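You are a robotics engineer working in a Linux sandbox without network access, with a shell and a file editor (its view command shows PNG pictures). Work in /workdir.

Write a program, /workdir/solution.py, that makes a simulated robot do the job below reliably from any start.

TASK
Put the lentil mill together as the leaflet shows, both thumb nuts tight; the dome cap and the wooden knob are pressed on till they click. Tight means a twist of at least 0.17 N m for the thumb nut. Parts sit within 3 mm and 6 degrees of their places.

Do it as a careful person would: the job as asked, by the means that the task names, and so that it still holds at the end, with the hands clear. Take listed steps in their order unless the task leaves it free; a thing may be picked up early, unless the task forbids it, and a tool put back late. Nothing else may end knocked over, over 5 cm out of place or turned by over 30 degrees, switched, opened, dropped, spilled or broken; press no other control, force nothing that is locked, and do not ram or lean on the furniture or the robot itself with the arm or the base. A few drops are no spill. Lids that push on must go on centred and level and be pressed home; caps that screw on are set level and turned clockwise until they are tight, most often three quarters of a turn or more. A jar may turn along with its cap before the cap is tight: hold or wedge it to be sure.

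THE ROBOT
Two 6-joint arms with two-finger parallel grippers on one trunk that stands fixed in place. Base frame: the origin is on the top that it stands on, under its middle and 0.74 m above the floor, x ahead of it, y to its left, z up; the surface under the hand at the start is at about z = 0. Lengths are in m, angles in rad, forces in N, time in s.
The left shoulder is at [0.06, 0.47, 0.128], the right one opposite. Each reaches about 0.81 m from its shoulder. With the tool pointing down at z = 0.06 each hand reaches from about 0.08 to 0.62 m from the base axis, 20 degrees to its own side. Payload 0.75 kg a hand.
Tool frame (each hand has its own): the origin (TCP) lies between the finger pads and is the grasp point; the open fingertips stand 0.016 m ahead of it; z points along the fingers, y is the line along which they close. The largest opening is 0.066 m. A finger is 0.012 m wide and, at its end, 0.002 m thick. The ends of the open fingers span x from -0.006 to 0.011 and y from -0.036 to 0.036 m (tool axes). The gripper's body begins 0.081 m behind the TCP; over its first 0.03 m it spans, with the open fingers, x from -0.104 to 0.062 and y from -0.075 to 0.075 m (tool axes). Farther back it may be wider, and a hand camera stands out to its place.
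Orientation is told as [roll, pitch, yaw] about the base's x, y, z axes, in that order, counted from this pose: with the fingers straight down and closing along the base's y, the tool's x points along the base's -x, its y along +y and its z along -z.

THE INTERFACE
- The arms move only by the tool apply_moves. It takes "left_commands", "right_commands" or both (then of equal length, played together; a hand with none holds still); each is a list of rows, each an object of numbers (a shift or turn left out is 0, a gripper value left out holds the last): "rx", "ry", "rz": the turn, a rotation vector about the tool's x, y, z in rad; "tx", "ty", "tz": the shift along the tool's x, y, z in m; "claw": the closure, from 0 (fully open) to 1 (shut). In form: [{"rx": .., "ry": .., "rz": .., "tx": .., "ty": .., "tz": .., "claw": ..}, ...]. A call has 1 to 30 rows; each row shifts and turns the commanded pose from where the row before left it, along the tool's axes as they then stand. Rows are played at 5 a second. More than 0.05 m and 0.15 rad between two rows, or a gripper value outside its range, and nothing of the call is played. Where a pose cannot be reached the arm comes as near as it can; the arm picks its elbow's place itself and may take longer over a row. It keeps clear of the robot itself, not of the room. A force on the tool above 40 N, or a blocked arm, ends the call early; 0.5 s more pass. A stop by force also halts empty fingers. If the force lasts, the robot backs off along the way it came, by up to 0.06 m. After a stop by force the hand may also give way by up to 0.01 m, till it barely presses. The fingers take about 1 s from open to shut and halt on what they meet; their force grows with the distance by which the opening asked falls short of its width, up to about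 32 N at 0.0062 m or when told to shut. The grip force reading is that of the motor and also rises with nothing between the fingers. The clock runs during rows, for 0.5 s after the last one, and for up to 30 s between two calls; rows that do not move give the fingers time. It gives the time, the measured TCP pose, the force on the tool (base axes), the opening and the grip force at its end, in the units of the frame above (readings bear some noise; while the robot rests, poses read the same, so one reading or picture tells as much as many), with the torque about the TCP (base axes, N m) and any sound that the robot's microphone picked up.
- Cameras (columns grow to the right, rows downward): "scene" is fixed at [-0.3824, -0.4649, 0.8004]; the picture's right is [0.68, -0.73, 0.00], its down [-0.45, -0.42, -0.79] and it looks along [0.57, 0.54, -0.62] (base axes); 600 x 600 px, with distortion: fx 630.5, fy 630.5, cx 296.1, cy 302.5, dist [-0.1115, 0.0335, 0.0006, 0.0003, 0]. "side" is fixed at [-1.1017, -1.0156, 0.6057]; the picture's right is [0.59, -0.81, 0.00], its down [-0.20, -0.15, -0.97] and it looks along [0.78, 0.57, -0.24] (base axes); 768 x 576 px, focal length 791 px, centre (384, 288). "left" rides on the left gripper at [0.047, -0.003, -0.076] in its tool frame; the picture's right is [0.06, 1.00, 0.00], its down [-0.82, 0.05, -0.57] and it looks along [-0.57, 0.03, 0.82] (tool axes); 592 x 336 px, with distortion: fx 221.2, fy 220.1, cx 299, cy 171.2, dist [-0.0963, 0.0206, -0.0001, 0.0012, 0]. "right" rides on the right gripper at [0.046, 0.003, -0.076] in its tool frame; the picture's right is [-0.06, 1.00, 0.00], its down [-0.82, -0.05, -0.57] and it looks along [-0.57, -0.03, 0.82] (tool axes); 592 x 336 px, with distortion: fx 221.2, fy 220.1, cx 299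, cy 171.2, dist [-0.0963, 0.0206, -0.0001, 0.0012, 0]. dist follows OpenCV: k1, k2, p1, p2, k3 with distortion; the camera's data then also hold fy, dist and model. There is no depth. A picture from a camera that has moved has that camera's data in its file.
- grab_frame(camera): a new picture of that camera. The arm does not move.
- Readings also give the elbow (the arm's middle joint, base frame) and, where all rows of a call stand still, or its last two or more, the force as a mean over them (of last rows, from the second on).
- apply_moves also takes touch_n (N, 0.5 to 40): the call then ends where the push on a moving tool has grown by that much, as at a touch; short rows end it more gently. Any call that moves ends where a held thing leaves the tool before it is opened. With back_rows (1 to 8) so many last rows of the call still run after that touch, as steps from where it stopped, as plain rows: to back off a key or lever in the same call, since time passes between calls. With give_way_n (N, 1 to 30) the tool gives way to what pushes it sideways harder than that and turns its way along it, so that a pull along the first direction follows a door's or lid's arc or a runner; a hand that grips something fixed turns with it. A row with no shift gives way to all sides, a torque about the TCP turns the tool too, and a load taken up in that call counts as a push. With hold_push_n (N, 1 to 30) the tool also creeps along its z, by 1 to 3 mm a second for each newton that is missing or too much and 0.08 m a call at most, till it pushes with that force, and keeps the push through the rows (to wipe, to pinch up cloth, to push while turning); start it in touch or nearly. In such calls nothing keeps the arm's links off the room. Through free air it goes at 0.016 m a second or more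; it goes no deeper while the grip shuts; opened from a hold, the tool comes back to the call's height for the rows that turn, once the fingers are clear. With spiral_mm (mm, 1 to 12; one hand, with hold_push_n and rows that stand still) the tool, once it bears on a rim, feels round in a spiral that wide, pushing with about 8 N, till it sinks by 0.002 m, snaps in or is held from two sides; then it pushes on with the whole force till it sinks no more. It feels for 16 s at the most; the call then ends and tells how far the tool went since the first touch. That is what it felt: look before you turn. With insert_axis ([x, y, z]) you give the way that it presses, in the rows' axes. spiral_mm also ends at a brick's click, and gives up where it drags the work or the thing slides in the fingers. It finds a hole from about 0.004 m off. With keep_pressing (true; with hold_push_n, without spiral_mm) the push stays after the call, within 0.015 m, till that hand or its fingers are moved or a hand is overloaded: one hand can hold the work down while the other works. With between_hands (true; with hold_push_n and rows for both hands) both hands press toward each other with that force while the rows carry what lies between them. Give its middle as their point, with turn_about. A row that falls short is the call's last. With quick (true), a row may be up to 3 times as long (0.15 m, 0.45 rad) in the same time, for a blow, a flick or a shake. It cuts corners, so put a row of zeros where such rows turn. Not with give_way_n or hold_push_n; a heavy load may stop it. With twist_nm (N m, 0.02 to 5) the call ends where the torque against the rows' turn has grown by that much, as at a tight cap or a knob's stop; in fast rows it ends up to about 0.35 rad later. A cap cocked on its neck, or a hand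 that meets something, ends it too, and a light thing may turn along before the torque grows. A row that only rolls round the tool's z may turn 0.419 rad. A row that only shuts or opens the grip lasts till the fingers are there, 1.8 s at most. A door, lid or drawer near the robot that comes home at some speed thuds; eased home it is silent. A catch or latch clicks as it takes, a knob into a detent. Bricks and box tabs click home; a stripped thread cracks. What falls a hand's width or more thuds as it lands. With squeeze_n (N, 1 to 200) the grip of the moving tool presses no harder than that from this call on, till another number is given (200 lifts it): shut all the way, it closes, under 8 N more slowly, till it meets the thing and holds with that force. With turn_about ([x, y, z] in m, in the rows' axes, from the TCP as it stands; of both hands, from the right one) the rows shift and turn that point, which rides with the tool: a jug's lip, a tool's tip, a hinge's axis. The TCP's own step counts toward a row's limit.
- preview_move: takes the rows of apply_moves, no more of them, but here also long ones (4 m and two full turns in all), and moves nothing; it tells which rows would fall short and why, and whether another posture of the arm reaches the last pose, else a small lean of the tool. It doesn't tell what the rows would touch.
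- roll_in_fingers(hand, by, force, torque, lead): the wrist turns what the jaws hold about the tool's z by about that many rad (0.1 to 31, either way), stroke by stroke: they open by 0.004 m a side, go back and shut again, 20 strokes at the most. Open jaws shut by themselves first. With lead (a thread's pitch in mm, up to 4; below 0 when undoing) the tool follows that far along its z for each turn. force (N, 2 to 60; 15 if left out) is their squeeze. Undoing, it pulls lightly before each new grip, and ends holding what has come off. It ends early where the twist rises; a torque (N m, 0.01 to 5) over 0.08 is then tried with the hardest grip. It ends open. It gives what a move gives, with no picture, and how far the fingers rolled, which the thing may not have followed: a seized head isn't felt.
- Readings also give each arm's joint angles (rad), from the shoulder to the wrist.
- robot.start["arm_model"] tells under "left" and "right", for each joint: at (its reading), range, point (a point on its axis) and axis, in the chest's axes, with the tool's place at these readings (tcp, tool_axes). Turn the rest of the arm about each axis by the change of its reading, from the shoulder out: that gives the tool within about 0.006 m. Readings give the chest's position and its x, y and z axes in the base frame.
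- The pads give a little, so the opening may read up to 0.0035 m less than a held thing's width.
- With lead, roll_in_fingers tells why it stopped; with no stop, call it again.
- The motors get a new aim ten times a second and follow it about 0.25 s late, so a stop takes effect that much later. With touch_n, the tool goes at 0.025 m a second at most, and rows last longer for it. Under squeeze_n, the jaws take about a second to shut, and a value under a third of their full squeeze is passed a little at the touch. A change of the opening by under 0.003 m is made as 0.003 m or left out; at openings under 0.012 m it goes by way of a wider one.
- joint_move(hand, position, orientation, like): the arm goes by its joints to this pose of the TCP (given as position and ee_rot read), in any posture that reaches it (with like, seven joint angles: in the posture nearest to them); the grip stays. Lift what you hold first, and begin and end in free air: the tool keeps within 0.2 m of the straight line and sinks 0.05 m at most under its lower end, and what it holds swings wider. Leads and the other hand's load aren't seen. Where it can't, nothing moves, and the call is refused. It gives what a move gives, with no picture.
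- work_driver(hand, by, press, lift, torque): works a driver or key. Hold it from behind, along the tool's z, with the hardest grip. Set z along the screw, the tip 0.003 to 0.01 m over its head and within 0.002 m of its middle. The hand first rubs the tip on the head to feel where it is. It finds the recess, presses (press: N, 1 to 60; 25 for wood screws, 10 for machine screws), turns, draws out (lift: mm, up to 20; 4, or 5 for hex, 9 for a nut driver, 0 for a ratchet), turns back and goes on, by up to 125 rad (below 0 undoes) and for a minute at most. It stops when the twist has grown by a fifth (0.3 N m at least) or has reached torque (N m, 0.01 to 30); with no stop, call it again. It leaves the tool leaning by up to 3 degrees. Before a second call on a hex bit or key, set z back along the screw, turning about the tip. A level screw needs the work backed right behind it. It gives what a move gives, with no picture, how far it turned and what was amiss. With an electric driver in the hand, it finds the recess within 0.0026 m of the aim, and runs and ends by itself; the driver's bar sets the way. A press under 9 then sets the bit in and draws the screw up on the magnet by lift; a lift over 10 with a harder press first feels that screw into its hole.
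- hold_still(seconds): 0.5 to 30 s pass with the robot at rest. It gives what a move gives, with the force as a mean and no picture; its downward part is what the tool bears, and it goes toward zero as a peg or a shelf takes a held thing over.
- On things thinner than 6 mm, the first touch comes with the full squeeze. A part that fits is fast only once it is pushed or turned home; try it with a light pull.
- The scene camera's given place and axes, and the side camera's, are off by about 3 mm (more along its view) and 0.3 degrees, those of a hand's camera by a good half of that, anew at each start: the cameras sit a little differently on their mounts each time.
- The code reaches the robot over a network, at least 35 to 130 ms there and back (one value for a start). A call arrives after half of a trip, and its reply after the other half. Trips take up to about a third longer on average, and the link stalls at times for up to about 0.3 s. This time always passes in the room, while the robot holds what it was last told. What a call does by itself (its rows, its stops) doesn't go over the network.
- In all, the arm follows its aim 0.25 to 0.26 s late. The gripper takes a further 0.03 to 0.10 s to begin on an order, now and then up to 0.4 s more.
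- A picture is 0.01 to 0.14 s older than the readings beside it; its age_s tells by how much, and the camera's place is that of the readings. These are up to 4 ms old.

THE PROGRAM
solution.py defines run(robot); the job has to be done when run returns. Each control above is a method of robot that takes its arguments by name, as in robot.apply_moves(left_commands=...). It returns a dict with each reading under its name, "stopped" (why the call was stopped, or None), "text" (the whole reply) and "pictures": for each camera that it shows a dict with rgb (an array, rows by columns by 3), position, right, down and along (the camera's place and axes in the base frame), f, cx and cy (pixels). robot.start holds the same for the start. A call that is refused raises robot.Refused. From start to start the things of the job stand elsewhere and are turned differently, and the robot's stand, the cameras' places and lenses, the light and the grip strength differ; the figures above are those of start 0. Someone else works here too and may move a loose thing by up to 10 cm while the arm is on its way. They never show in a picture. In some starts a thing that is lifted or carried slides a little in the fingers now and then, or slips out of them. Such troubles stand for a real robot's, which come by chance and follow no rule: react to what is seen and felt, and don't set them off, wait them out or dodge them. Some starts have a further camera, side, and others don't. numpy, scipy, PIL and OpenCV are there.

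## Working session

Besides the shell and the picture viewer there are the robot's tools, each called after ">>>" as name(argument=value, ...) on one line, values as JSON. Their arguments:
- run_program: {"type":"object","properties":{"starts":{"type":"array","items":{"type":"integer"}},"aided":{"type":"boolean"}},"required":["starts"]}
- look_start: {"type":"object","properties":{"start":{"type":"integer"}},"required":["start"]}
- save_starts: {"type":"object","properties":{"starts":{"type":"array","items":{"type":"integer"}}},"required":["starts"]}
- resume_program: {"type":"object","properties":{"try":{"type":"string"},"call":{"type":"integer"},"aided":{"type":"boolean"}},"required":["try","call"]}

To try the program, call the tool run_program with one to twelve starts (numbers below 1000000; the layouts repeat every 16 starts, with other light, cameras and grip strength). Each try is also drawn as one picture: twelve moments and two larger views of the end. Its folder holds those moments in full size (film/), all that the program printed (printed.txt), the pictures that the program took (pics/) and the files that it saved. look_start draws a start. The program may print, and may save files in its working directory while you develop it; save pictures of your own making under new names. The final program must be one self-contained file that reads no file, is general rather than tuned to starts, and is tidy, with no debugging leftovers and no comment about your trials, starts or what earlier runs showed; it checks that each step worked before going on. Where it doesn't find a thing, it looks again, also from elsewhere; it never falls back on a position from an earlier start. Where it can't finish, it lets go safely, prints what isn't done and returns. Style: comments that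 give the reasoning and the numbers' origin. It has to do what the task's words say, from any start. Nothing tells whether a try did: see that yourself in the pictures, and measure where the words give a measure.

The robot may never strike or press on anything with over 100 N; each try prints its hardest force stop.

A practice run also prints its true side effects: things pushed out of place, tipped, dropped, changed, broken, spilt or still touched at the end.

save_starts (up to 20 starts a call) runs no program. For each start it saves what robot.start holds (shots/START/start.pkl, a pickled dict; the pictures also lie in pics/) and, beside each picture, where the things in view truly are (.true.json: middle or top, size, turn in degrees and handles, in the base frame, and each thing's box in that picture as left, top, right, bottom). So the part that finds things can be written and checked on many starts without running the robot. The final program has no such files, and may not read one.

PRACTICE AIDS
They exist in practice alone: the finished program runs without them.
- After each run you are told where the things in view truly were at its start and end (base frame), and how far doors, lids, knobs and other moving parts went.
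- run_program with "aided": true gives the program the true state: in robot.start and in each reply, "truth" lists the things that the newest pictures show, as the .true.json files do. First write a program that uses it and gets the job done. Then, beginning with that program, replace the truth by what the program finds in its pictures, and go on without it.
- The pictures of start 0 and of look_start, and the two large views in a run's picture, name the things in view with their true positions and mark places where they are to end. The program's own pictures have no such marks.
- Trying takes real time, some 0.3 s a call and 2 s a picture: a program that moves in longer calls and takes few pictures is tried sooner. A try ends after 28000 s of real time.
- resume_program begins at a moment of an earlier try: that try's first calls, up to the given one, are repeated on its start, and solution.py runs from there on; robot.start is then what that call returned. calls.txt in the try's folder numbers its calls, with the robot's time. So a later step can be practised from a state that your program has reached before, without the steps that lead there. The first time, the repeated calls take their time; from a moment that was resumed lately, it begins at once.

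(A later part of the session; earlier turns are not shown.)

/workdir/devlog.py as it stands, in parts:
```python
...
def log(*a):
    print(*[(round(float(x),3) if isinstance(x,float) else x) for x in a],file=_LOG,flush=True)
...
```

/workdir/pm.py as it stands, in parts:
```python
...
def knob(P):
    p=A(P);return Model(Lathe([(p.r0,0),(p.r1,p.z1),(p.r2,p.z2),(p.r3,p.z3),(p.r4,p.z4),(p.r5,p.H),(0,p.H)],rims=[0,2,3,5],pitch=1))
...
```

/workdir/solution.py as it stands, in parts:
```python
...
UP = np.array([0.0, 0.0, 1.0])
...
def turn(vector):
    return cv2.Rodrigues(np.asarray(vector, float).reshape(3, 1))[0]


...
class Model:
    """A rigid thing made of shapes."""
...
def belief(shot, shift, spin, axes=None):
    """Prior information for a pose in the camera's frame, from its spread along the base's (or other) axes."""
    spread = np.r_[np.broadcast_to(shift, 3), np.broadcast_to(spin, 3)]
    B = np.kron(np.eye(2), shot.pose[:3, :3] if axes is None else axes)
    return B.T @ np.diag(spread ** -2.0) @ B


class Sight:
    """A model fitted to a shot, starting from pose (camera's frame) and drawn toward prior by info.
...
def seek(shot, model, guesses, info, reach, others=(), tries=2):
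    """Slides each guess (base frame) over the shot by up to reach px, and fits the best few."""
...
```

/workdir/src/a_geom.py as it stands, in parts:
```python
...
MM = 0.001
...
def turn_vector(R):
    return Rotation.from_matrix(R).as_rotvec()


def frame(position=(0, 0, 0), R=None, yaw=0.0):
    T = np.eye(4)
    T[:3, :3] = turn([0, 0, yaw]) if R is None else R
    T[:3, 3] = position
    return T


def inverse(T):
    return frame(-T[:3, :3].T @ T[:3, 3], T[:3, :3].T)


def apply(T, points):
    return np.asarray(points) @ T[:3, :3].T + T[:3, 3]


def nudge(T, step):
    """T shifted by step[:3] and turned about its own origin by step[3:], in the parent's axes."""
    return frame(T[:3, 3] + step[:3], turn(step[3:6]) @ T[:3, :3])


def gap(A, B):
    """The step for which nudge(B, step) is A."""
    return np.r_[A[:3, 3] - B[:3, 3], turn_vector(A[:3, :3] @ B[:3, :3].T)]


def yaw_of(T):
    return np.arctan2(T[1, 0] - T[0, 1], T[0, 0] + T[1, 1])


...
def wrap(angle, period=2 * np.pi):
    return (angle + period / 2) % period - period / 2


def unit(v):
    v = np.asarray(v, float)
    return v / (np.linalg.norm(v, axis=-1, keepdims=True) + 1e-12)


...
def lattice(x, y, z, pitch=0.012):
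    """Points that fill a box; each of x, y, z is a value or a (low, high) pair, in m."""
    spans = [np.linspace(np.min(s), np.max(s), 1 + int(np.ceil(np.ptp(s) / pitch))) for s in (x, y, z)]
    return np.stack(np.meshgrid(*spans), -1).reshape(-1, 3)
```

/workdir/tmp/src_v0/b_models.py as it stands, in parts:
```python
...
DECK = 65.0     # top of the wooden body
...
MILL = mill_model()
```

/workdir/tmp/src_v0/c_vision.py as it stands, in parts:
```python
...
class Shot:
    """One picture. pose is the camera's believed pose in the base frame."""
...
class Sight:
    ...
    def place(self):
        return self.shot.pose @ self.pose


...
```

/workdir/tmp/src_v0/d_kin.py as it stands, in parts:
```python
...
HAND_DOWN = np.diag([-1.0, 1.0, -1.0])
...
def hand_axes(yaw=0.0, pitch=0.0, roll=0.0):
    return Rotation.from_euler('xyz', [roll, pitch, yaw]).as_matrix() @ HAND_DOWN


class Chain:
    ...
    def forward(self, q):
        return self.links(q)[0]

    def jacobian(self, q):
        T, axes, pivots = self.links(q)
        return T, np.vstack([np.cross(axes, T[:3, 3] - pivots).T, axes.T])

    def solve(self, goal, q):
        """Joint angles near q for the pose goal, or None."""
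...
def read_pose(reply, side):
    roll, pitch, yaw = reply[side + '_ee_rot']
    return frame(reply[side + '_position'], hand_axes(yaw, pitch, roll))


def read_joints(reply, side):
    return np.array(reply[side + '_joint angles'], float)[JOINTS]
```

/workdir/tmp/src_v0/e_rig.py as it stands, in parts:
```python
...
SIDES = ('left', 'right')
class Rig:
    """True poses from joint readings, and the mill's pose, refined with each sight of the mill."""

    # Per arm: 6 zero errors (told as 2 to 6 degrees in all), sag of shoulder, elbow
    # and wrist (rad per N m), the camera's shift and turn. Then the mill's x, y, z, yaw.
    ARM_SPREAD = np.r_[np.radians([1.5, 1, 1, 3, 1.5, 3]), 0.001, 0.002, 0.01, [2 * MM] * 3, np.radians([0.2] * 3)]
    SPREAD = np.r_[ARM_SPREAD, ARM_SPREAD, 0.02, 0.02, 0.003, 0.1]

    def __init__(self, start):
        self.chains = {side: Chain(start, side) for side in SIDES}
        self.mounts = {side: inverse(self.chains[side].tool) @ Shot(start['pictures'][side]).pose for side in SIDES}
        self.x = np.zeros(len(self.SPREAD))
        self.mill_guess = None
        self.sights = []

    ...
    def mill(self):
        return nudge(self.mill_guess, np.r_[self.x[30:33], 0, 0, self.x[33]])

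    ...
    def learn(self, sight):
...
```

```bash
cd /workdir && cat > src/f_arm.py <<'EOF'


# ----------------------------------------------------------------------------
# Moving an arm
# ----------------------------------------------------------------------------

class Trouble(Exception):
    """A step did not go as it should."""


FULL_OPENING = 0.066
# A moving joint trails its aim by BAND (rad) for its friction, and by DROOP for the arm's weight.
BAND = np.array([4.5, 12.0, 7.0, 3.0, 3.0, 5.0]) * 1e-3
DROOP = np.array([0.0, -9.0, 5.0, 0.0, -3.0, 0.0]) * 1e-3


def lifted(pose, height):
    return nudge(pose, np.r_[0, 0, height, 0, 0, 0])


class Arm:
    """One arm. Goals are true poses; aim is the commanded pose, in the terms of the readings."""

    def __init__(self, robot, side, rig):
        self.robot, self.side, self.rig, self.chain = robot, side, rig, rig.chains[side]
        self.note(robot.start)
        self.home = self.q
        self.held = self.grip = None   # the part in the fingers, and its pose in the tool's frame
        self.trim = DROOP.copy()       # what the aim needs beyond the friction, learnt on the spot
        self.lose_aim()

    def note(self, reply):
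        self.reply = reply
        joints = read_joints(reply, self.side)
        # The pose is read with more digits than the joints are.
        q = self.chain.solve(read_pose(reply, self.side), joints)
        self.q = q if q is not None and np.abs(q - joints).max() < 0.02 else joints
        self.opening = reply[self.side + '_opening']
        self.force = np.array(reply.get(self.side + '_mean force', reply[self.side + '_wrist_force']), float)

    @property
    def pose(self):
        return self.rig.tool(self.side, self.q)

    def joints_for(self, goal, near=None):
        """Readings for a true pose, elbow up and wrist not flipped, or None if out of reach."""
        away = goal[:3, 3] - 0.2 * goal[:3, 2] - self.chain.shoulder
        if np.linalg.norm(away) > 0.615:   # upper arm and forearm together are 0.606 long
            return None
        if near is None:
            bearing = np.arctan2(away[1], away[0])
            near = np.array([bearing * self.chain.axes[0][2], 0.2, 1.5, 0.0, 1.4, 0.0])
            spin = self.chain.jacobian(near)[1][5, 5]
            near[5] = np.sign(spin) * wrap(yaw_of(goal @ frame(R=HAND_DOWN)) - bearing)
        q = self.rig.joints_for(self.side, goal, near)
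        low, high = self.chain.range.T
        # The arm is straight at an elbow reading of 0.2; near that it is too weak outward.
        good = q is not None and (q > low + 0.04).all() and (q < high - 0.04).all() and q[2] > 0.45 and q[4] > 0.15
        return q if good else None

    def need(self, goal):
        q = self.joints_for(goal, self.q)
        if q is None:
            raise Trouble('a pose is out of reach')
        return q

    def play(self, path, width=None, **options):
        """Sends the aim through path (joint readings), one row each."""
        for first in range(0, len(path), 30):
            rows = []
            for q in path[first:first + 30]:
                aim = self.chain.forward(q)
                step = inverse(self.aim) @ aim
                row = dict(zip(('tx', 'ty', 'tz', 'rx', 'ry', 'rz'),
                               map(float, np.r_[step[:3, 3], turn_vector(step[:3, :3])])))
                if width is not None:
                    row['claw'] = float(np.clip(1 - width / FULL_OPENING, 0, 1))
                rows.append(row)
                self.aim, self.aim_q = aim, q
            self.note(self.robot.apply_moves(**{self.side + '_commands': rows}, **options))
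            log_move(self, path[first:first + 30], width)  # DEV
            if self.reply['stopped'] or 'out of reach' in self.reply['text']:
                self.lose_aim()
                raise Trouble(self.reply['stopped'] or 'a move fell short')

    def lose_aim(self):
        """After a call that moved the aim by itself: it lies about where the arm is."""
        self.aim_q = self.q
        self.aim, self.aim_known = self.chain.forward(self.q), False

    def regain_aim(self):
        """Rows only shift the aim; a joint move, in free air, sets it outright."""
        if not self.aim_known:
            q = self.q + DROOP
            aim = self.chain.forward(q)
            angles = Rotation.from_matrix(aim[:3, :3] @ HAND_DOWN).as_euler('xyz')
            self.note(self.robot.joint_move(hand=self.side, position=aim[:3, 3].tolist(), orientation=angles.tolist(),
                                            like=np.insert(q, 2, 0.0).tolist()))
            self.aim, self.aim_q, self.aim_known, self.trim = aim, q, True, DROOP.copy()

    def pace(self, path, speed):
        """Rows along a path of joint readings: at most speed (m/s), eased at both ends."""
        path = np.array(path)
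        poses = [self.chain.forward(q) for q in path]
        steps = np.array([gap(b, a) for a, b in zip(poses, poses[1:])])
        # In rows: 5 a second, each turning 0.12 rad at most (the limit is 0.15).
        length = np.r_[0, np.cumsum(np.maximum(np.linalg.norm(steps[:, :3], axis=1) / (speed / 5),
                                               np.linalg.norm(steps[:, 3:], axis=1) / 0.12) + 1e-9)]
        whole = max(1, int(np.ceil(length[-1])))
        shares = np.cumsum([0.5] + [1.0] * (whole - 1) + [0.35, 0.15] if whole > 1 else [0.7, 0.3])
        return np.array([np.interp(shares / shares[-1] * length[-1], length, column) for column in path.T]).T

    def swing(self, stops, speed=0.2, width=None):
        """Goes through the readings in stops, in straight lines of the joints."""
        corners = [self.aim_q] + [q + DROOP for q in stops]
        path = np.vstack([corners[0]] + [np.linspace(a, b, 12)[1:] for a, b in zip(corners, corners[1:])])
        self.trim = DROOP.copy()
        self.play(list(self.pace(path, speed)) + [path[-1]] * 2, width)

    def line(self, start, goal):
        """The readings along a straight line between two true poses."""
        step, path = gap(goal, start), [self.q]
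        for share in np.linspace(0, 1, 2 + int(np.linalg.norm(step[:3]) / 0.01 + np.linalg.norm(step[3:]) / 0.1)):
            path.append(self.joints_for(nudge(start, share * step), path[-1]))
            if path[-1] is None:
                raise Trouble('a line leads out of reach')
        return path[1:]

    def glide(self, goal, speed=0.05, start=None, width=None, rest=1):
        """Goes straight to goal. Each joint's aim leads by its friction, so that all set off together."""
        path = self.line(self.pose if start is None else start, goal)
        rows = self.pace(path, speed)
        heading = np.diff(np.vstack([path[0], rows]), axis=0) / np.linalg.norm(
            np.diff(np.vstack([path[0], rows]), axis=0), axis=1, keepdims=True).clip(1e-9)
        # A joint that has next to no way to go gets no lead, and stays where it sticks.
        lead = BAND * np.clip(heading * np.linalg.norm(path[-1] - path[0]) / 0.002, -1, 1)
        rows = list(rows + lead + self.trim)
        self.play(rows + rows[-1:] * rest, width)

    def miss(self, goal, point):
        """Where point (tool's frame) should be, less where it is."""
        return apply(goal, point) - apply(self.pose, point)

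    def settle(self, goal, point, tolerance, tries=8):
        """Brings point (tool's frame) sideways within tolerance of where goal has it.

        Sticking joints cannot make tiny steps, but they repeat a longer one well. So the arm backs off
        upward and comes in again the same way, with its last miss added to the aim.
        """
        q = self.need(goal)
        rising = np.sign(self.chain.jacobian(q)[1][2])
        away = np.where([0, 1, 1, 0, 0, 0], rising, 1.0)
        for attempt in range(tries):
            far, near = q + self.trim + away * (BAND + 0.008), q + self.trim - away * BAND
            first = list(self.pace([self.aim_q, far], 0.08))
            self.play(first + [far + (near - far) * s for s in (0.5, 0.7, 0.85, 1.0, 1.0)] + [near + away * BAND / 2])
            miss = self.miss(goal, point)
            log('   settle', attempt, miss * 1e3, (q - self.q) * 1e3)  # DEV
            self.trim += (q - self.q).clip(-0.015, 0.015) * (1.0 if attempt == 0 else 0.6)
            if np.hypot(*miss[:2]) < tolerance and abs(miss[2]) < 1.2 * MM:
                return True
        return False

    def dip(self, depth, speed=0.01):
        """Lowers the tool by the shoulder alone: level with the shoulder, that is straight down,
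        and the other joints stay stuck just where they were set."""
        rate = self.chain.jacobian(self.q)[1][2, 1]
        start, end = self.aim_q.copy(), self.aim_q.copy()
        start[1] = self.q[1] + self.trim[1] - np.sign(rate) * BAND[1]
        end[1] = start[1] - depth / rate
        self.play(list(np.linspace(start, end, 2 + int(depth / speed * 5))[1:]) + [end])

    def fingers(self, width):
        self.play([self.aim_q] * 3, width)

    def look(self):
        reply = self.robot.grab_frame(camera=self.side)
        shot = Shot(reply['pictures'][self.side])
        shot.truth = note_truth(reply)  # DEV
        q = self.chain.solve(shot.pose @ inverse(self.rig.mounts[self.side]), self.q)
        self.q = self.q if q is None else q
        shot.side, shot.q, shot.opening = self.side, self.q, self.opening
        self.rig.place(shot)
        return shot
EOF
cat > src/g_plan.py <<'EOF'


# ----------------------------------------------------------------------------
# Room for the hand, and ways to hold a part
# ----------------------------------------------------------------------------

def hull_planes(corners):
    return ConvexHull(np.array(corners) * MM).equations


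def box_corners(x, y, z):
    return [(a, b, c) for a in x for b in y for c in z]


# Convex pieces of the gripper (mm, tool's frame; a finger's y counts outward from its pad).
FINGER_TIP = np.array([(-4, 0, 16), (8, 0, 16)]) * MM
FINGER_SOLIDS = [hull_planes(box_corners((-4, 8), (0, 2.5), (16.5,)) + box_corners((-6, 11), (0, 5), (6,))
                             + box_corners((-22, 18), (0, 32), (-44,))),
                 hull_planes(box_corners((-22, 25), (0, 33), (-44,)) + box_corners((-27, 25), (0, 51), (-52, -81)))]
BODY_CORNERS = box_corners((-104, 62), (-75, 75), (-81, -130))
BODY_SOLIDS = [hull_planes(BODY_CORNERS), hull_planes(box_corners((30, 66), (-25, 25), (-68, -110)))]


def outside(planes, points):
    """At least how far the nearest of points lies outside a convex solid."""
    return (points @ planes[:, :3].T + planes[:, 3]).max(1).min(initial=1.0)


def room(tool, opening, points, load=None):
    """The least gap between points and the hand at tool; load is a held part's hull in the tool's frame."""
    local = apply(inverse(tool), points)
    local = local[np.abs(local - (0, 0, -0.04)).max(1) < 0.15]
    folded = np.c_[local[:, 0], np.abs(local[:, 1]) - opening / 2, local[:, 2]]
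    gaps = [outside(planes, folded) for planes in FINGER_SOLIDS] + [outside(planes, local) for planes in BODY_SOLIDS]
    gaps.append(apply(tool, np.array(BODY_CORNERS) * MM)[:, 2].min())   # the table
    return min(gaps + ([] if load is None else [outside(load, local)]))


def grip_pose(kind, spin, pitch, roll=0.0):
    """The tool in the part's frame. A nut is held on the wrist's axis, all else in the middle of the pads."""
    R = hand_axes(spin, pitch, roll)
    tool = frame(kind.hold - R @ (0 if kind is NUT else 2 * MM, 0, 9 * MM), R)
    return lifted(tool, max(0.0, kind.floor - apply(tool, FINGER_TIP)[:, 2].min()))


def spins_of(kind):
    return np.arange(24) * np.pi / 12 if kind.spins is None else np.array(kind.spins)


# Leans of the hand about its closing axis, in the order tried: upright is best, leaning reaches farther.
PITCHES = (0.0, -0.2, 0.2, -0.35, 0.35, -0.5, 0.5, -0.65, -0.8)

# The robot's camera post stands on the base's origin and leans back.
POST = np.array([(r * np.cos(a) - 0.2 * z, r * np.sin(a), z) for a in np.arange(0, 6.2, np.pi / 8)
                 for r, z in [(0.055, 0.02), (0.055, 0.04)] + [(0.03, z) for z in np.arange(0.06, 0.5, 0.02)]])

# The leaflet is a board 0.42 m wide that leans back 0.186 m over its 0.265 m; origin on its lower edge.
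LEAFLET_CLOUD = np.array([(0.186 * s, y, 0.265 * s) for s in np.linspace(0, 1, 25)
                          for y in np.linspace(-0.21, 0.21, 31)])
MILL_CLOUD = np.vstack([MILL.cloud(), lattice((FRONT * MM, -FRONT * MM), (-0.085, 0.085), DECK * MM)])
# Another job's tools and boxes lie at the right, from 0.37 m beside the mill on; none is over 0.06 m high.
NEIGHBOURS = lattice((-0.2, 0.2), (-0.45, -0.37), 0.06, 0.015)
WALL_Y = 0.50   # the room's wall, from the mill, less a margin


class Part:
    def __init__(self, kind, place):
        self.kind, self.place = kind, place
        self.state = 'loose'   # or 'held', or 'fitted'

    @property
    def cloud(self):
        return apply(self.place, self.kind.cloud)


class Bench:
    """What stands where, and how the arms get about among it."""

    def __init__(self, rig):
        self.rig, self.parts, self.leaflet, self.block = rig, [], None, None

    def clutter(self, without=(), more=()):
        clouds = [apply(self.rig.mill, np.vstack([MILL_CLOUD, NEIGHBOURS])), POST, *more]
        clouds += [part.cloud for part in self.parts if part.state != 'held' and part not in without]
        if self.leaflet is not None:
            clouds.append(apply(self.leaflet, LEAFLET_CLOUD))
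        if self.block is not None:
            clouds.append(apply(self.block, BLOCK.cloud()))
        return np.vstack(clouds)

    def off_wall(self, arm, q):
        """The upper arm (0.3 m long, some 0.06 by 0.1 m thick) leans back toward the wall when the hand is near."""
        bearing = q[0] * arm.chain.axes[0][2]
        reach = (0.3 * np.sin(-q[1]) + 0.03) * np.sin(-bearing) + 0.05 * abs(np.cos(bearing))
        return self.rig.mill[1, 3] + WALL_Y - arm.chain.shoulder[1] - reach

    def strain(self, arm, tool, opening, clutter, rise):
        """How ill a pose suits, with a straight way up by rise: 0 at best, infinite if it can't be had."""
        gaps = room(tool, opening, clutter)
        q = arm.joints_for(tool) if gaps > 1.5 * MM else None
        above = None if q is None else arm.joints_for(lifted(tool, rise), q)
        if above is None or min(self.off_wall(arm, q), self.off_wall(arm, above)) < 0:
            return np.inf
        gaps = min([gaps] + [room(lifted(tool, rise * s), opening, clutter) for s in (0.5, 1)])
        if gaps < 1.5 * MM:
            return np.inf
        return 3 * max(0.0, 1 - gaps / 0.012) ** 2 + 0.1 * q[5] ** 2 + 6 * max(0.0, 0.85 - above[2])

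    def cruising(self, arm, q):
        """A posture high over everything, near the readings q."""
        tool = self.rig.tool(arm.side, q)
        away = tool[:2, 3] - arm.chain.shoulder[:2]
        yaw = yaw_of(tool @ frame(R=HAND_DOWN))
        for reach in (np.clip(np.linalg.norm(away), 0.34, 0.46), 0.4):
            high = arm.joints_for(frame([*(arm.chain.shoulder[:2] + unit(away) * reach), 0.25], hand_axes(yaw)), q)
            if high is not None:
                return high
        return None

    def route(self, arm, goal, opening):
        """Stops (joint readings) on a free way to the readings goal."""
        clutter, load = self.clutter(), None
        if arm.held:
            corners = apply(arm.grip, arm.held.kind.cloud)
            load = ConvexHull(corners).equations

        def freedom(q):
            tool = self.rig.tool(arm.side, q)
            low = apply(tool, corners if arm.held else FINGER_TIP)[:, 2].min()
            return min(room(tool, opening, clutter, load), low, self.off_wall(arm, q) + 0.02)

        def detours(q):
            up = arm.joints_for(lifted(self.rig.tool(arm.side, q), 0.04), q)
            high = self.cruising(arm, q)
            return [way for way in ([], [up], [high], [up, high]) if all(stop is not None for stop in way)]

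        ends = [(self.rig.tool(arm.side, q)[:3, 3], freedom(q)) for q in (arm.q, goal)]
        ways = [out + back[::-1] + [goal] for out in detours(arm.q) for back in detours(goal)]
        best = (-np.inf, None)
        for way in sorted(ways, key=lambda way: np.abs(np.diff([arm.q] + way, axis=0))[:, :3].sum() + 0.01 * len(way)):
            spare = np.inf
            for a, b in zip([arm.q] + way, way):
                for q in np.linspace(a, b, 2 + int(np.abs(b - a).max() / 0.04))[1:]:
                    if spare > best[0]:
                        # 20 mm all the way, but near an end no more than there is at that end.
                        at = self.rig.tool(arm.side, q)[:3, 3]
                        wanted = min([0.02] + [free - 0.002 + 0.2 * np.linalg.norm(at - end) for end, free in ends])
                        spare = min(spare, freedom(q) - wanted)
            if spare >= 0:
                return way
            best = max(best, (spare, way), key=lambda pair: pair[0])
        log('   tight route', best[0] * 1e3)  # DEV
        if best[0] < -0.012:
            raise Trouble('no free way for the hand')
        return best[1]

    def travel(self, arm, tool, width=None):
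        goal = tool if tool.ndim == 1 else arm.joints_for(tool)
        if goal is None:
            raise Trouble('a pose is out of reach')
        arm.regain_aim()
        arm.swing(self.route(arm, goal, max(arm.opening, width or 0)), width=width)
EOF
```

```text
(no output)
```

```bash
cd /workdir && cat > src/i_hand.py <<'EOF'


# ----------------------------------------------------------------------------
# Taking a part, and putting it down
# ----------------------------------------------------------------------------

def upright(pose, height=None):
    return frame([*pose[:2, 3], pose[2, 3] if height is None else height], yaw=yaw_of(pose))


class Handling(Bench):
    """Picking up and setting down, each checked by eye and by the fingers' opening."""

    def __init__(self, robot):
        super().__init__(Rig(robot.start))
        self.robot = robot
        self.left, self.right = (Arm(robot, side, self.rig) for side in SIDES)

    def screens(self, shot, without=None, arm=None):
        """The things that may hide another in a shot, with their poses in the camera's frame."""
        back = inverse(shot.pose)
        things = [(part.kind.model, back @ part.place) for part in self.parts
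                  if part.state == 'fitted' and part is not without]
        if arm is not None and arm.held not in (None, without):
            things.append((arm.held.kind.model, back @ shot.tool @ arm.grip))
        return things + ([] if without is None else [(MILL, back @ self.rig.mill)])

    def sight_loose(self, shot, part, reach):
        """Fits a part that stands on the table, within reach px of where it is thought to be."""
        kind = part.kind
        model = Model(*kind.model.shapes, *BLOCK.shapes) if kind is SPINDLE else kind.model
        guess = upright(part.place, kind.rest)
        turns = (0.0,) if not kind.fold else (0, -0.15, 0.15) if kind.fold < 4 else np.arange(8) * np.pi / 16
        sight = seek(shot, model, [guess @ frame(yaw=t) for t in turns], belief(shot, (0.02, 0.02, 0.0012),
                     (0.004, 0.004, 0.2)), reach, self.screens(shot, part), tries=min(4, len(turns)))
        log_sight('loose', part, sight, shot)  # DEV
        return sight if sight and sight.score > 0.33 else None

    def sight_held(self, shot, arm, shift, spin):
        """Fits the held part; shift and spin are the spread of its pose along the tool's axes."""
        mount = self.rig.mount(arm.side)
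        sight = Sight(shot, arm.held.kind.model, inverse(mount) @ arm.grip, belief(shot, shift, spin, mount[:3, :3]),
                      others=self.screens(shot, arm.held))
        log_sight('held', arm.held, sight, shot, gap(mount @ sight.pose, arm.grip) * 1e3)  # DEV
        return sight

    def headroom(self, kind, grip):
        """How far above its grip the hand waits: the fingertips 15 mm over the part."""
        return kind.height - apply(grip, FINGER_TIP)[:, 2].min() + 0.015

    def jaws(self, kind):
        return min(FULL_OPENING, kind.width + 0.018)

    def take_strain(self, arm, part, place, grip, clutter):
        points = np.vstack([clutter, apply(place, part.kind.cloud)]) if part.kind is not DRAWER else clutter
        return self.strain(arm, place @ grip, self.jaws(part.kind), points, self.headroom(part.kind, grip))

    def take(self, arm, part, grip):
        """Picks up a loose part with the tool at grip (part's frame)."""
        kind, rise = part.kind, self.headroom(part.kind, grip)
        self.travel(arm, lifted(part.place @ grip, rise), self.jaws(kind))
        for reach in (24, 8):
            sight = self.sight_loose(arm.look(), part, reach)
            if sight is None:
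                raise Trouble('the %s is not where it was' % kind.name)
            heading = yaw_of(part.place)
            found = sight.place
            # Of the headings that look alike, keep the one that the grip was planned for.
            spin = min(kind.turns(), key=lambda t: abs(wrap(yaw_of(found) + t - heading))) if kind.fold else 0.0
            place = found @ frame(yaw=spin)
            if kind.spins is None:
                grip = frame(yaw=heading - yaw_of(place)) @ grip
            part.place = place
            over = lifted(place @ grip, rise)
            if np.hypot(*gap(over, arm.pose)[:2]) < 0.004 and abs(gap(over, arm.pose)[5]) < 0.05:
                break
            arm.glide(over, rest=2)
        tool = upright(part.place) @ grip
        arm.glide(tool)
        for attempt in range(3):
            miss = arm.miss(tool, (0, 0, 0.01))
            log('   at grip', miss * 1e3, gap(tool, arm.pose)[3:] * 1e3)  # DEV
            if np.abs(miss).max() < 1.3 * MM:
                break
            arm.trim += (arm.need(tool) - arm.q).clip(-0.012, 0.012)
            arm.glide(lifted(tool, 0.005), rest=0)
            arm.glide(tool)
        arm.fingers(0.0)
        log('   opening', arm.opening * 1e3, kind.width * 1e3, arm.reply[arm.side + '_finger_force'])  # DEV
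        if not -0.005 < arm.opening - kind.width < 0.003:
            arm.fingers(self.jaws(kind))
            arm.glide(lifted(tool, rise))
            raise Trouble('the fingers did not close on the %s' % kind.name)
        # The fingers have centred it; it still stands on the table, which tells its height and its lean.
        shot = arm.look()
        arm.held, arm.grip, part.state = part, inverse(shot.tool) @ part.place, 'held'
        arm.grip[:3, 3] -= (0, apply(arm.grip, kind.hold)[1], 0)
        sight = self.sight_held(shot, arm, (0.002, 0.001, 0.0007), (0.005, 0.005, 0.1))
        if sight.score > 0.3:
            arm.grip = self.rig.mount(arm.side) @ sight.pose
        if kind is SPINDLE:
            self.block = upright(part.place)
        arm.glide(lifted(arm.pose, 0.03), rest=0)

    def let_go(self, arm, state, rise, play=0.008):
        """Opens the fingers a little and draws the hand straight up."""
        part = arm.held
        part.place = arm.pose @ arm.grip
        # Take the push off first, or the hand would drop as the fingers open.
        arm.play([arm.q + arm.trim], None)
        arm.fingers(min(FULL_OPENING, part.kind.width + play))
        arm.held, part.state = None, state
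        arm.glide(lifted(arm.pose, rise), rest=0)

    def set_down(self, arm, place):
        """Stands the held part on the table."""
        part, tool = arm.held, place @ inverse(arm.grip)
        self.travel(arm, lifted(tool, 0.025))
        arm.glide(lifted(tool, -0.002), speed=0.03)
        log('   set down', gap(tool, arm.pose) * 1e3)  # DEV
        self.let_go(arm, 'loose', self.headroom(part.kind, inverse(arm.grip)), play=0.012)
        part.place = upright(part.place, 0.0)
EOF
cat > src/j_job.py <<'EOF'


# ----------------------------------------------------------------------------
# The job
# ----------------------------------------------------------------------------

SPINDLE_TOP = BEARING + 96
# For each part: how high over its seat it must arrive to clear what it goes onto, and the heights
# over its seat at which it meets a close fit (mm).
WAYS_IN = {SPINDLE: (32, (12,)),
           CONE: (86, (78, 66.3, 16)),
           RING: (86, (8,)),
           HOPPER: (66, (31.8, 20.1, 14.8)),
           NUT: (11.3, (11.3,)),
           COLLAR: (30, (22, 10.3)),
           CRANK: (19.7, (11.7,)),
           CAP: (8, (8,)),
           KNOB: (13.3, (13.3,))}
# The point of a part that meets its counterpart first (mm above its origin).
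MOUTHS = {SPINDLE: -12, HOPPER: 26.2}


class Job(Handling):

    # ---- calibration

    def sight_mill(self, shot, arm=None, reach=15):
        few = sum(side == shot.side for side, *_ in self.rig.sights) < 2
        guesses = [self.rig.mill] + [shot.pose @ nudge(inverse(shot.pose) @ self.rig.mill, np.r_[0, 0, 0, 0, 0, roll])
                                     for roll in (-0.07, 0.07) if few]
        sight = seek(shot, MILL, guesses, belief(shot, 0.02, 0.06), 45 if few else reach, self.screens(shot, None, arm))
        log_sight('mill', None, sight, shot, sight and gap(sight.place, self.rig.mill) * 1e3)  # DEV
        if sight and sight.score > 0.45 and sight.count > 200:
            self.rig.learn(sight)
            self.rig.place(shot)

    def view(self, arm, target, yaw, pitch, distance, roll=0.0):
        """Looks at target from distance, with the hand so turned; None if it can't get there."""
        R, mount = hand_axes(yaw, pitch, roll), self.rig.mounts[arm.side]
        # The line of sight passes between the fingertips.
        tool = frame(target - R @ (unit((-0.27, 0, 0.96)) * distance + mount[:3, 3]), R)
        if self.strain(arm, tool, FULL_OPENING, self.clutter(), 0.0) > 2.5:
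            return None
        self.travel(arm, tool, FULL_OPENING)
        return arm.look()

    def calibrate(self, arm, views):
        for view in views:
            shot = self.view(arm, self.rig.mill[:3, 3] + DECK * MM * UP, *view)
            if shot is not None:
                self.sight_mill(shot, arm)

    # ---- planning

    def seat_strain(self, arm, kind, place, grip, clutter):
        if kind is DRAWER:
            return max(self.strain(arm, place @ frame((x, 0, 0)) @ grip, FULL_OPENING, clutter, 0.04)
                       for x in (-0.095, -0.04))
        return self.strain(arm, place @ grip, kind.width + 0.008, clutter, WAYS_IN[kind][0] * MM + 0.015)

    def plan(self, arm, part, start, seat, more=()):
        """The best (strain, grip, turn of the seat) to bring a part from start to its seat, or None."""
        kind, clutter, best = part.kind, self.clutter([part], more), (np.inf,)
        for pitch in PITCHES:
            if best[0] < 3 * abs(pitch) + 0.3:
                break
            spins, turns = spins_of(kind), kind.turns()
            seated = {}
            for spin in spins:
                grip = grip_pose(kind, spin, pitch)
                strain = 3 * abs(pitch) + self.take_strain(arm, part, start, grip, clutter)
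                for t in turns if strain < best[0] else ():
                    key = round(wrap(spin + t + 1e-6), 3)
                    if key not in seated:
                        seated[key] = self.seat_strain(arm, kind, seat @ frame(yaw=t), grip, clutter)
                    best = min(best, (strain + seated[key], grip, t), key=lambda plan: plan[0])
        return best if best[0] < np.inf else None

    def spots(self, part):
        """Free places on the table, those nearest to the middle between the arms first."""
        clutter = self.clutter([part])
        clutter = clutter[clutter[:, 2] < 0.13, :2]
        size = np.hypot(*(part.kind.cloud - part.kind.hold).T[:2]).max()
        free = [p for p in lattice((0.14, 0.46), (-0.12, 0.42), 0.0, 0.02)
                if np.linalg.norm(clutter - p[:2], axis=1).min() > size + 0.03]
        return sorted(free, key=lambda p: np.linalg.norm(p - (0.22, 0.03, 0)))

    def shift(self, part, seat, more=(), avoid=None):
        """Carries a part to a free place from which the left hand can fit it."""
        kind, clutter = part.kind, self.clutter([part])
        options = []
        for arm in (self.left, self.right):
            for pitch in PITCHES:
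                for spin in spins_of(kind)[::1 if kind.spins else 2]:
                    grip = grip_pose(kind, spin, pitch)
                    options.append((3 * abs(pitch) + self.take_strain(arm, part, part.place, grip, clutter), arm, grip))
        options = sorted((o for o in options if o[0] < np.inf), key=lambda o: o[0])
        best = (np.inf,)
        for spot in [p for p in self.spots(part) if avoid is None or not avoid(p)][:40:2]:
            for strain, arm, grip in options[:60]:
                if strain >= best[0]:
                    break
                away = spot - arm.chain.shoulder
                heading = np.arctan2(away[1], away[0]) - yaw_of(grip @ frame(R=HAND_DOWN))
                for turned in (0.0, np.pi / 2, -np.pi / 2, np.pi):
                    place = frame(spot, yaw=heading + turned) @ frame(-kind.hold * (1, 1, 0))
                    total = strain + self.take_strain(arm, part, place, grip, clutter)
                    if total < best[0]:
                        onward = self.plan(self.left, part, place, seat, more)
                        best = min(best, (total + (onward[0] if onward else np.inf), arm, grip, place),
                                   key=lambda plan: plan[0])
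            if best[0] < 3:
                break
        if best[0] == np.inf:
            raise Trouble('no hand can take the %s where it lies' % kind.name)
        _, arm, grip, place = best
        log('  shift', arm.side, best[0], place[:2, 3] * 1e3)  # DEV
        self.make_way(arm)
        self.take(arm, part, grip)
        self.set_down(arm, place)

    def make_way(self, arm):
        """Sends the other arm home."""
        other = self.right if arm is self.left else self.left
        if np.abs(other.q - other.home).max() > 0.05:
            self.travel(other, other.home)

    # ---- fitting

    def take_aim(self, arm, seat):
        """Looks at the held part and the mill together; gives the part's place."""
        shot = arm.look()
        held = self.sight_held(shot, arm, (0.001, 0.0005, 0.0005), (0.005, 0.008, 0.03))
        if held.score > 0.3:
            arm.grip = self.rig.mount(arm.side) @ held.pose
        mill = Sight(shot, MILL, inverse(shot.pose) @ self.rig.mill, belief(shot, 0.0005, 0.002),
                     others=self.screens(shot, None, arm))
        log_sight('aim', arm.held, mill, shot, gap(mill.place, self.rig.mill) * 1e3)  # DEV
        return (mill.place if mill.score > 0.35 else self.rig.mill) @ seat

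    def height(self, arm, place):
        """How far the held part is above its place."""
        return (arm.pose @ arm.grip)[2, 3] - place[2, 3]

    def wiggle(self, arm, place, below, twist):
        """Circles and twists the part under a light push till it has sunk to below."""
        for radius in (0.001, 0.002, 0.003, 0.004):
            level = self.height(arm, place)
            log('   wiggle', radius * 1e3, level * 1e3, arm.force)  # DEV
            if level < below:
                return True
            down = arm.need(lifted(place, level - 0.003) @ inverse(arm.grip)) - arm.q
            lead = BAND * np.sign(down) * (0, 1, 1, 0, 0, 0)
            rows = []
            for a in np.linspace(0, 4 * np.pi, 17):
                size = min(1.0, a, 4 * np.pi - a)
                pose = nudge(place, np.r_[size * radius * np.cos(a), size * radius * np.sin(a), level - 0.003,
                                          0, 0, twist * radius / 0.004 * np.sin(a / 2)])
                rows.append(arm.need(pose @ inverse(arm.grip)) + arm.trim + lead)
            arm.play(rows)
        return self.height(arm, place) < below

    def lower(self, arm, seat):
        """Brings the held part over its seat and through its close fits."""
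        kind = arm.held.kind
        over, gates = WAYS_IN[kind]
        self.travel(arm, lifted(self.rig.mill @ seat, over * MM + 0.012) @ inverse(arm.grip))
        place = self.take_aim(arm, seat)
        # The last look and the fine setting are made in free air, just over the first thing it could touch.
        free = {CONE: 86, HOPPER: 39.8, COLLAR: 30, CRANK: 19.7}.get(kind, gates[0]) * MM + 0.003
        arm.glide(lifted(place, free) @ inverse(arm.grip), rest=2)
        place = self.take_aim(arm, seat)
        q = arm.need(lifted(place, gates[0] * MM) @ inverse(arm.grip))
        q[1] += (free - gates[0] * MM) / arm.chain.jacobian(q)[1][2, 1]
        mouth = apply(arm.grip, (0, 0, MOUTHS.get(kind, 0) * MM))
        arm.settle(self.rig.tool(arm.side, q), mouth, 0.3 * MM)
        self.take_aim(arm, seat)  # DEV
        log('   over', gap(arm.pose @ arm.grip, place) * 1e3)  # DEV
        arm.dip(self.height(arm, place) - gates[0] * MM + 0.005)
        log('   dipped', gap(arm.pose @ arm.grip, place) * 1e3, arm.force, sound(arm))  # DEV
        return place

    def slide_on(self, arm, seat):
        kind = arm.held.kind
        place = self.lower(arm, seat)
        twist = {CONE: 0.2, HOPPER: 0.05, CRANK: 0.15, RING: 0.1}.get(kind, 0.0)
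        for number, gate in enumerate(np.array(WAYS_IN[kind][1] + (0,)) * MM):
            if number:
                arm.glide(lifted(place, gate - 0.005 if gate else -0.003) @ inverse(arm.grip), speed=0.025,
                          start=lifted(place, self.height(arm, place)) @ inverse(arm.grip))
                log('   gate', gate * 1e3, gap(arm.pose @ arm.grip, place) * 1e3, arm.force, sound(arm))  # DEV
            if not self.wiggle(arm, place, gate - 0.002 if gate else 0.0015, twist):
                self.take_aim(arm, seat)  # DEV
                raise Trouble('the %s does not go on' % kind.name)
        self.take_aim(arm, seat)  # DEV
        self.release(arm, place)

    def release(self, arm, place):
        part = arm.held
        tips = apply(arm.pose, FINGER_TIP)[:, 2].min()
        top = max([place[2, 3] + part.kind.height] + [p.cloud[:, 2].max() for p in self.parts if p.state == 'fitted'
                                                      and np.linalg.norm(p.place[:2, 3] - place[:2, 3]) < 0.04])
        self.let_go(arm, 'fitted', top - tips + 0.01)
        part.place = place

    def slide_in(self, arm, seat):
        """The drawer: its back end is set on the plinth's ledge and slid in; the rest is a push on its knob."""
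        part = arm.held

        def tool(x, z):
            return place @ frame((x * MM, 0, z * MM), turn((0, 0.012, 0))) @ inverse(arm.grip)

        place = self.rig.mill @ seat
        self.travel(arm, tool(-95, 20))
        place = self.take_aim(arm, seat)
        arm.glide(tool(-91.5, 4), speed=0.03)
        arm.settle(tool(-91.5, 4), apply(arm.grip, (0.087, 0, 0)), 1.0 * MM, 4)
        place = self.take_aim(arm, seat)
        arm.glide(tool(-91.5, -0.5), speed=0.02)
        log('   on ledge', gap(arm.pose @ arm.grip, place) * 1e3, arm.force)  # DEV
        for x0, x in ((-91.5, -80), (-80, -42)):
            arm.glide(tool(x, 0), speed=0.02, start=tool(x0, 0))
            log('   slid', x, gap(arm.pose @ arm.grip, place) * 1e3, arm.force)  # DEV
            if (inverse(place) @ arm.pose @ arm.grip)[0, 3] < (x - 6) * MM:
                self.take_aim(arm, seat)  # DEV
                raise Trouble('the drawer does not go in')
        self.let_go(arm, 'fitted', 0.05, play=0.01)

        def pusher(x, z=16):
            # Leaning by 0.3 rad, the fingers' front edges stand upright.
            return place @ frame((x * MM, 0, z * MM), hand_axes(0, -0.3)) @ frame((0.004, 0, -0.016))

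        self.travel(arm, pusher(-75, 55), 0.0)
        arm.glide(pusher(-75))
        arm.glide(pusher(-17), speed=0.025)
        log('   pushed', gap(arm.pose, pusher(-22.5)) * 1e3, arm.force, sound(arm))  # DEV
        part.place = place
        arm.glide(pusher(-35), rest=0)
        arm.glide(pusher(-40, 60))

    def screw_on(self, arm, seat):
        part = arm.held
        place = self.lower(arm, seat)
        self.take_aim(arm, seat)  # DEV
        for attempt in range(4):
            arm.note(self.robot.roll_in_fingers(hand=arm.side, by=20, force=15, torque=0.25, lead=1.0))
            arm.lose_aim()
            log('   rolled', gap(arm.pose @ arm.grip, place) * 1e3, arm.opening, brief(arm))  # DEV
            self.take_aim(arm, seat)  # DEV
            if 'twist' in arm.reply['text']:
                break
        arm.held, part.state, part.place = None, 'fitted', place
        arm.glide(lifted(arm.pose, 0.05))

    def press_on(self, arm, seat):
        part = arm.held
        place = self.lower(arm, seat)
        self.wiggle(arm, place, WAYS_IN[part.kind][1][0] * MM - 0.002, 0.0)
        for depth in (0.003, 0.01, 0.018, 0.026, 0.034):
            arm.glide(lifted(place, -depth) @ inverse(arm.grip), speed=0.02)
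            log('   pressed', depth, gap(arm.pose @ arm.grip, place) * 1e3, arm.force, sound(arm))  # DEV
            if 'click' in arm.reply['text']:
                break
        self.take_aim(arm, seat)  # DEV
        self.release(arm, place)

    def step(self, kind, seat):
        part = min((p for p in self.parts if p.kind is kind and p.state == 'loose'),
                   key=lambda p: np.linalg.norm(p.place[:3, 3] - self.left.chain.shoulder))
        log('STEP', kind.name, part.place[:2, 3] * 1e3, self.left.reply['time'])  # DEV
        plan = self.plan(self.left, part, part.place, self.rig.mill @ seat)
        if kind is not SPINDLE and (plan is None or plan[0] > 2.5):
            self.shift(part, self.rig.mill @ seat)
            plan = self.plan(self.left, part, part.place, self.rig.mill @ seat)
        if plan is None:
            raise Trouble('no grip suits the %s' % kind.name)
        _, grip, turned = plan
        log('  plan', plan[0], np.degrees(Rotation.from_matrix(grip[:3, :3] @ HAND_DOWN).as_euler('xyz')), turned)  # DEV
        self.make_way(self.left)
        self.take(self.left, part, grip)
        fit = {DRAWER: self.slide_in, NUT: self.screw_on, CAP: self.press_on, KNOB: self.press_on}
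        fit.get(kind, self.slide_on)(self.left, seat @ frame(yaw=turned))
EOF
cat > devlog.py <<'EOF'

import pickle, time, traceback, base64, zlib
np.set_printoptions(suppress=True,precision=1,linewidth=250)
_LOG=open('dev.txt','w');TRUTH={}
def log(*a):
    print(*[(round(float(x),3) if isinstance(x,float) else x) for x in a],file=_LOG,flush=True)
def note_truth(reply):
    t=reply.get('truth')
    for x in t or []: TRUTH.setdefault(x['name'],[]).append(x)
    return t
_N=[0]
def keep(shot,tag,**kw):
    if not hasattr(shot,'number'):
        _N[0]+=1;shot.number=_N[0]
        d={k:getattr(shot,k,None) for k in('focal','centre','dist','pose','side','q','opening','tool','number','truth')};d.update(kw,tag=tag,png=cv2.imencode('.png',shot.rgb)[1])
        with open('shots.pkl','ab') as f: pickle.dump(d,f)
def log_sight(tag,part,sight,shot,extra=''):
    name=part.kind.name if part else ''
    keep(shot,tag)
    with open('sights.pkl','ab') as f: pickle.dump((shot.number,tag,name,sight and sight.pose,sight and sight.score),f)
    t=[x for x in getattr(shot,'truth',None) or [] if x['name']==name]
    if t and sight: t=min(t,key=lambda x:np.linalg.norm(np.array(x['centre'])-(shot.tool[:3,3] if tag!='loose' else sight.place[:3,3])));t=f"T{[round(c*1000) for c in t['centre']]} {t['yaw']:.0f} {t['tilt']}"
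    log(f'   #{shot.number}',tag,*((round(sight.score,2),sight.count) if sight else ('none',)),*([sight.place[:3,3]*1e3,round(np.degrees(yaw_of(sight.place)))] if sight and tag in('loose','held') else []),extra,t if t and tag in('loose','held') else '')
def log_move(arm,path,width):
    with open('moves.pkl','ab') as f: pickle.dump((arm.side,np.array(path),arm.q,arm.force,arm.opening,arm.held and arm.held.kind.name,arm.reply['time'],arm.aim_known),f)
    if arm.reply['stopped'] or 'out of reach' in arm.reply['text']: log('   !!',brief(arm))
def brief(arm):
    return ' | '.join(l for l in arm.reply['text'].split('\n') if not l.startswith(('left','right','chest','time')))[:500]
def sound(arm): return brief(arm)
EOF
cat > e6.py <<'EOF'

KINDS={k.name:k for k,_ in STEPS}
def from_truth(job,truth):
    rng=np.random.default_rng(1)
    for t in truth:
        if t['name'] in KINDS:
            k=KINDS[t['name']];dy,dx={DRAWER:(90,-32),RING:(90,0),CRANK:(0,-31)}.get(k,(0,0))
            P=frame([*t['centre'][:2],k.rest],yaw=np.radians(t['yaw']+dy))@frame((dx*MM,0,0))
            if not any(p.kind is k and np.linalg.norm(p.place[:2,3]-P[:2,3])<0.01 for p in job.parts): job.parts.append(Part(k,P))
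            if k is SPINDLE: job.block=P
        if t['name']=='mill leaflet': job.leaflet=frame([*t['centre'][:2],0],yaw=np.radians(t['yaw']+90))@frame((-0.0965,0,0))
def prepare(robot):
    job=Job(robot);rig=job.rig;L,R=job.left,job.right;rig.mill_guess=frame((0.35,0.1,0));from_truth(job,robot.start['truth'])
    for a,y in((L,0.44),(R,-0.47)):
        a.home=a.joints_for(frame((0.36,y,0.27),hand_axes()));job.travel(a,a.home)
    r=robot.grab_frame(camera='scene');sc=Shot(r['pictures']['scene']);keep(sc,'scene');from_truth(job,r['truth'])
    s=seek(sc,MILL,[frame((0.35,0.1,0),yaw=y) for y in(-0.07,0,0.07)],belief(sc,(1,1,1e-4),(1e-4,1e-4,0.2)),80)
    rig.mill_guess=upright(s.place,0.0)
    job.calibrate(R,((1.1,-0.5,0.26),(1.9,-0.5,0.26,-0.3),(0.3,-0.4,0.26,0.4),(1.1,-0.8,0.22),(2.6,0,0.26,-0.5),(0,-0.5,0.35)))
    job.make_way(L)
    job.calibrate(L,((-0.8,0,0.24),(0.4,0,0.2),(0.2,-0.5,0.22),(-1.0,-0.55,0.26),(-2.2,-0.1,0.2),(-2.9,0,0.18),(-1.4,0.3,0.16),(-0.6,0,0.15)))
    from_truth(job,[x for v in TRUTH.values() for x in v])
    log('rig',np.degrees(rig.x[:6]),np.degrees(rig.x[15:21]),rig.x[9:12]*1e3,rig.x[24:27]*1e3,rig.mill[:3,3]*1e3,len(job.parts))
    return job
def run(robot):
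    job=prepare(robot)
    try:
        for n,(kind,seat) in enumerate(STEPS): job.step(kind,seat)
        job.make_way(job.right)
    except Trouble as e: log('TROUBLE',e);print('trouble',e)
EOF
cat > build.sh <<'EOF'
#!/bin/sh
cat src/[a-y]_*.py devlog.py $1 > solution.py
EOF
chmod +x build.sh; sed -i 's/SPREAD = np.r_\[ARM_SPREAD, ARM_SPREAD, 0.02, 0.02, 0.003, 0.1\]/SPREAD = np.r_[ARM_SPREAD, ARM_SPREAD, 0.02, 0.02, 0.0003, 0.1]/' src/e_rig.py
cat > sim.py <<'EOF'
# kinematic stand-in for the robot: checks the planner offline on the saved layouts
import os,sys,pickle,json,glob,time
os.makedirs('/workdir/tmp/sim',exist_ok=True);os.chdir('/workdir/tmp/sim')
exec(compile(open('/workdir/solution.py').read(),'solution.py','exec'))
def truth_of(n):
    out=[]
    for f in glob.glob(f'/workdir/shots/{n}/pics/*.true.json'):
        t=json.load(open(f));out+=t if isinstance(t,list) else t['things']
    return out
def make(n):
    st=pickle.load(open(f'/workdir/shots/{n}/start.pkl','rb'))
    class Rb: start=st
    job=Job(Rb);sc=Shot(st['pictures']['scene'])
    s=seek(sc,MILL,[frame((0.35,0.1,0),yaw=y) for y in(-0.07,0,0.07)],belief(sc,(1,1,1e-4),(1e-4,1e-4,0.2)),80)
    job.rig.mill_guess=upright(s.place,0.0);from_truth(job,truth_of(n));return job
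if __name__=='__main__':
  for n in eval(sys.argv[1]):
    job=make(n);out=[];t0=time.time()
    job.make_way=lambda a:None
    def take(arm,part,grip): out.append(f'<{arm.side[0]}{np.degrees(Rotation.from_matrix(grip[:3,:3]@HAND_DOWN).as_euler("xyz")[1]):.0f}');arm.held=part
    def set_down(arm,place): arm.held.place=place;arm.held=None;out.append(f'{place[0,3]*1e3:.0f},{place[1,3]*1e3:.0f}>')
    job.take,job.set_down=take,set_down
    for kind,seat in STEPS:
        ps=[p for p in job.parts if p.kind is kind and p.state=='loose']
        if not ps: out.append(kind.name[-4:]+':?');continue
        part=min(ps,key=lambda p: np.linalg.norm(p.place[:3, 3] - job.left.chain.shoulder));S=job.rig.mill@seat
        plan=job.plan(job.left,part,part.place,S)
        if kind is not SPINDLE and (plan is None or plan[0]>2.5):
            try: job.shift(part,S);plan=job.plan(job.left,part,part.place,S)
            except Trouble: plan=None
        out.append(kind.name[-4:]+(':FAIL(%d,%d)'%tuple(part.place[:2,3]*1e3) if plan is None else f':{plan[0]:.1f}/{np.degrees(Rotation.from_matrix(plan[1][:3,:3]@HAND_DOWN).as_euler("xyz")[1]):.0f}'))
        part.place,part.state=S,'fitted'
    print(n,f'{time.time()-t0:.0f}s',' '.join(out),flush=True)
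EOF
./build.sh e6.py; (python sim.py "range(0,16,2)" > tmp/s0.txt & python sim.py "range(1,16,2)" > tmp/s1.txt; wait); cat tmp/s0.txt tmp/s1.txt
```

```text
Still running in the background as job /tmp/bash_jobs.1000/2b3dcb2e6dc4 (pid 2261).
```

```bash
cd /workdir && cat tmp/s0.txt tmp/s1.txt; kill -- -$(cat /tmp/bash_jobs.1000/2b3dcb2e6dc4/pid); OMP_NUM_THREADS=1 OPENBLAS_NUM_THREADS=1 timeout 300 python -m cProfile -s cumtime sim.py "[2]" | head -40 | cut -c1-200
```

```text
0 55s awer:1.8/11 ndle:1.2/-20 burr:2.4/0 burr:2.3/0 pper:1.5/0  nut:1.6/0  nut:1.6/0 llar:2.3/-20 rank:1.5/0 <r0 220,20>  cap:2.3/0 knob:1.9/-20
1 225s awer:2.2/-20 ndle:2.2/-37 <r0 160,20> burr:2.4/0 burr:2.3/0 pper:1.5/0  nut:1.6/0  nut:2.1/-11 llar:1.5/0 <r0 185,41> rank:1.3/0 <r0 220,20>  cap:2.3/0 <r0 220,20> knob:0.9/-11
```

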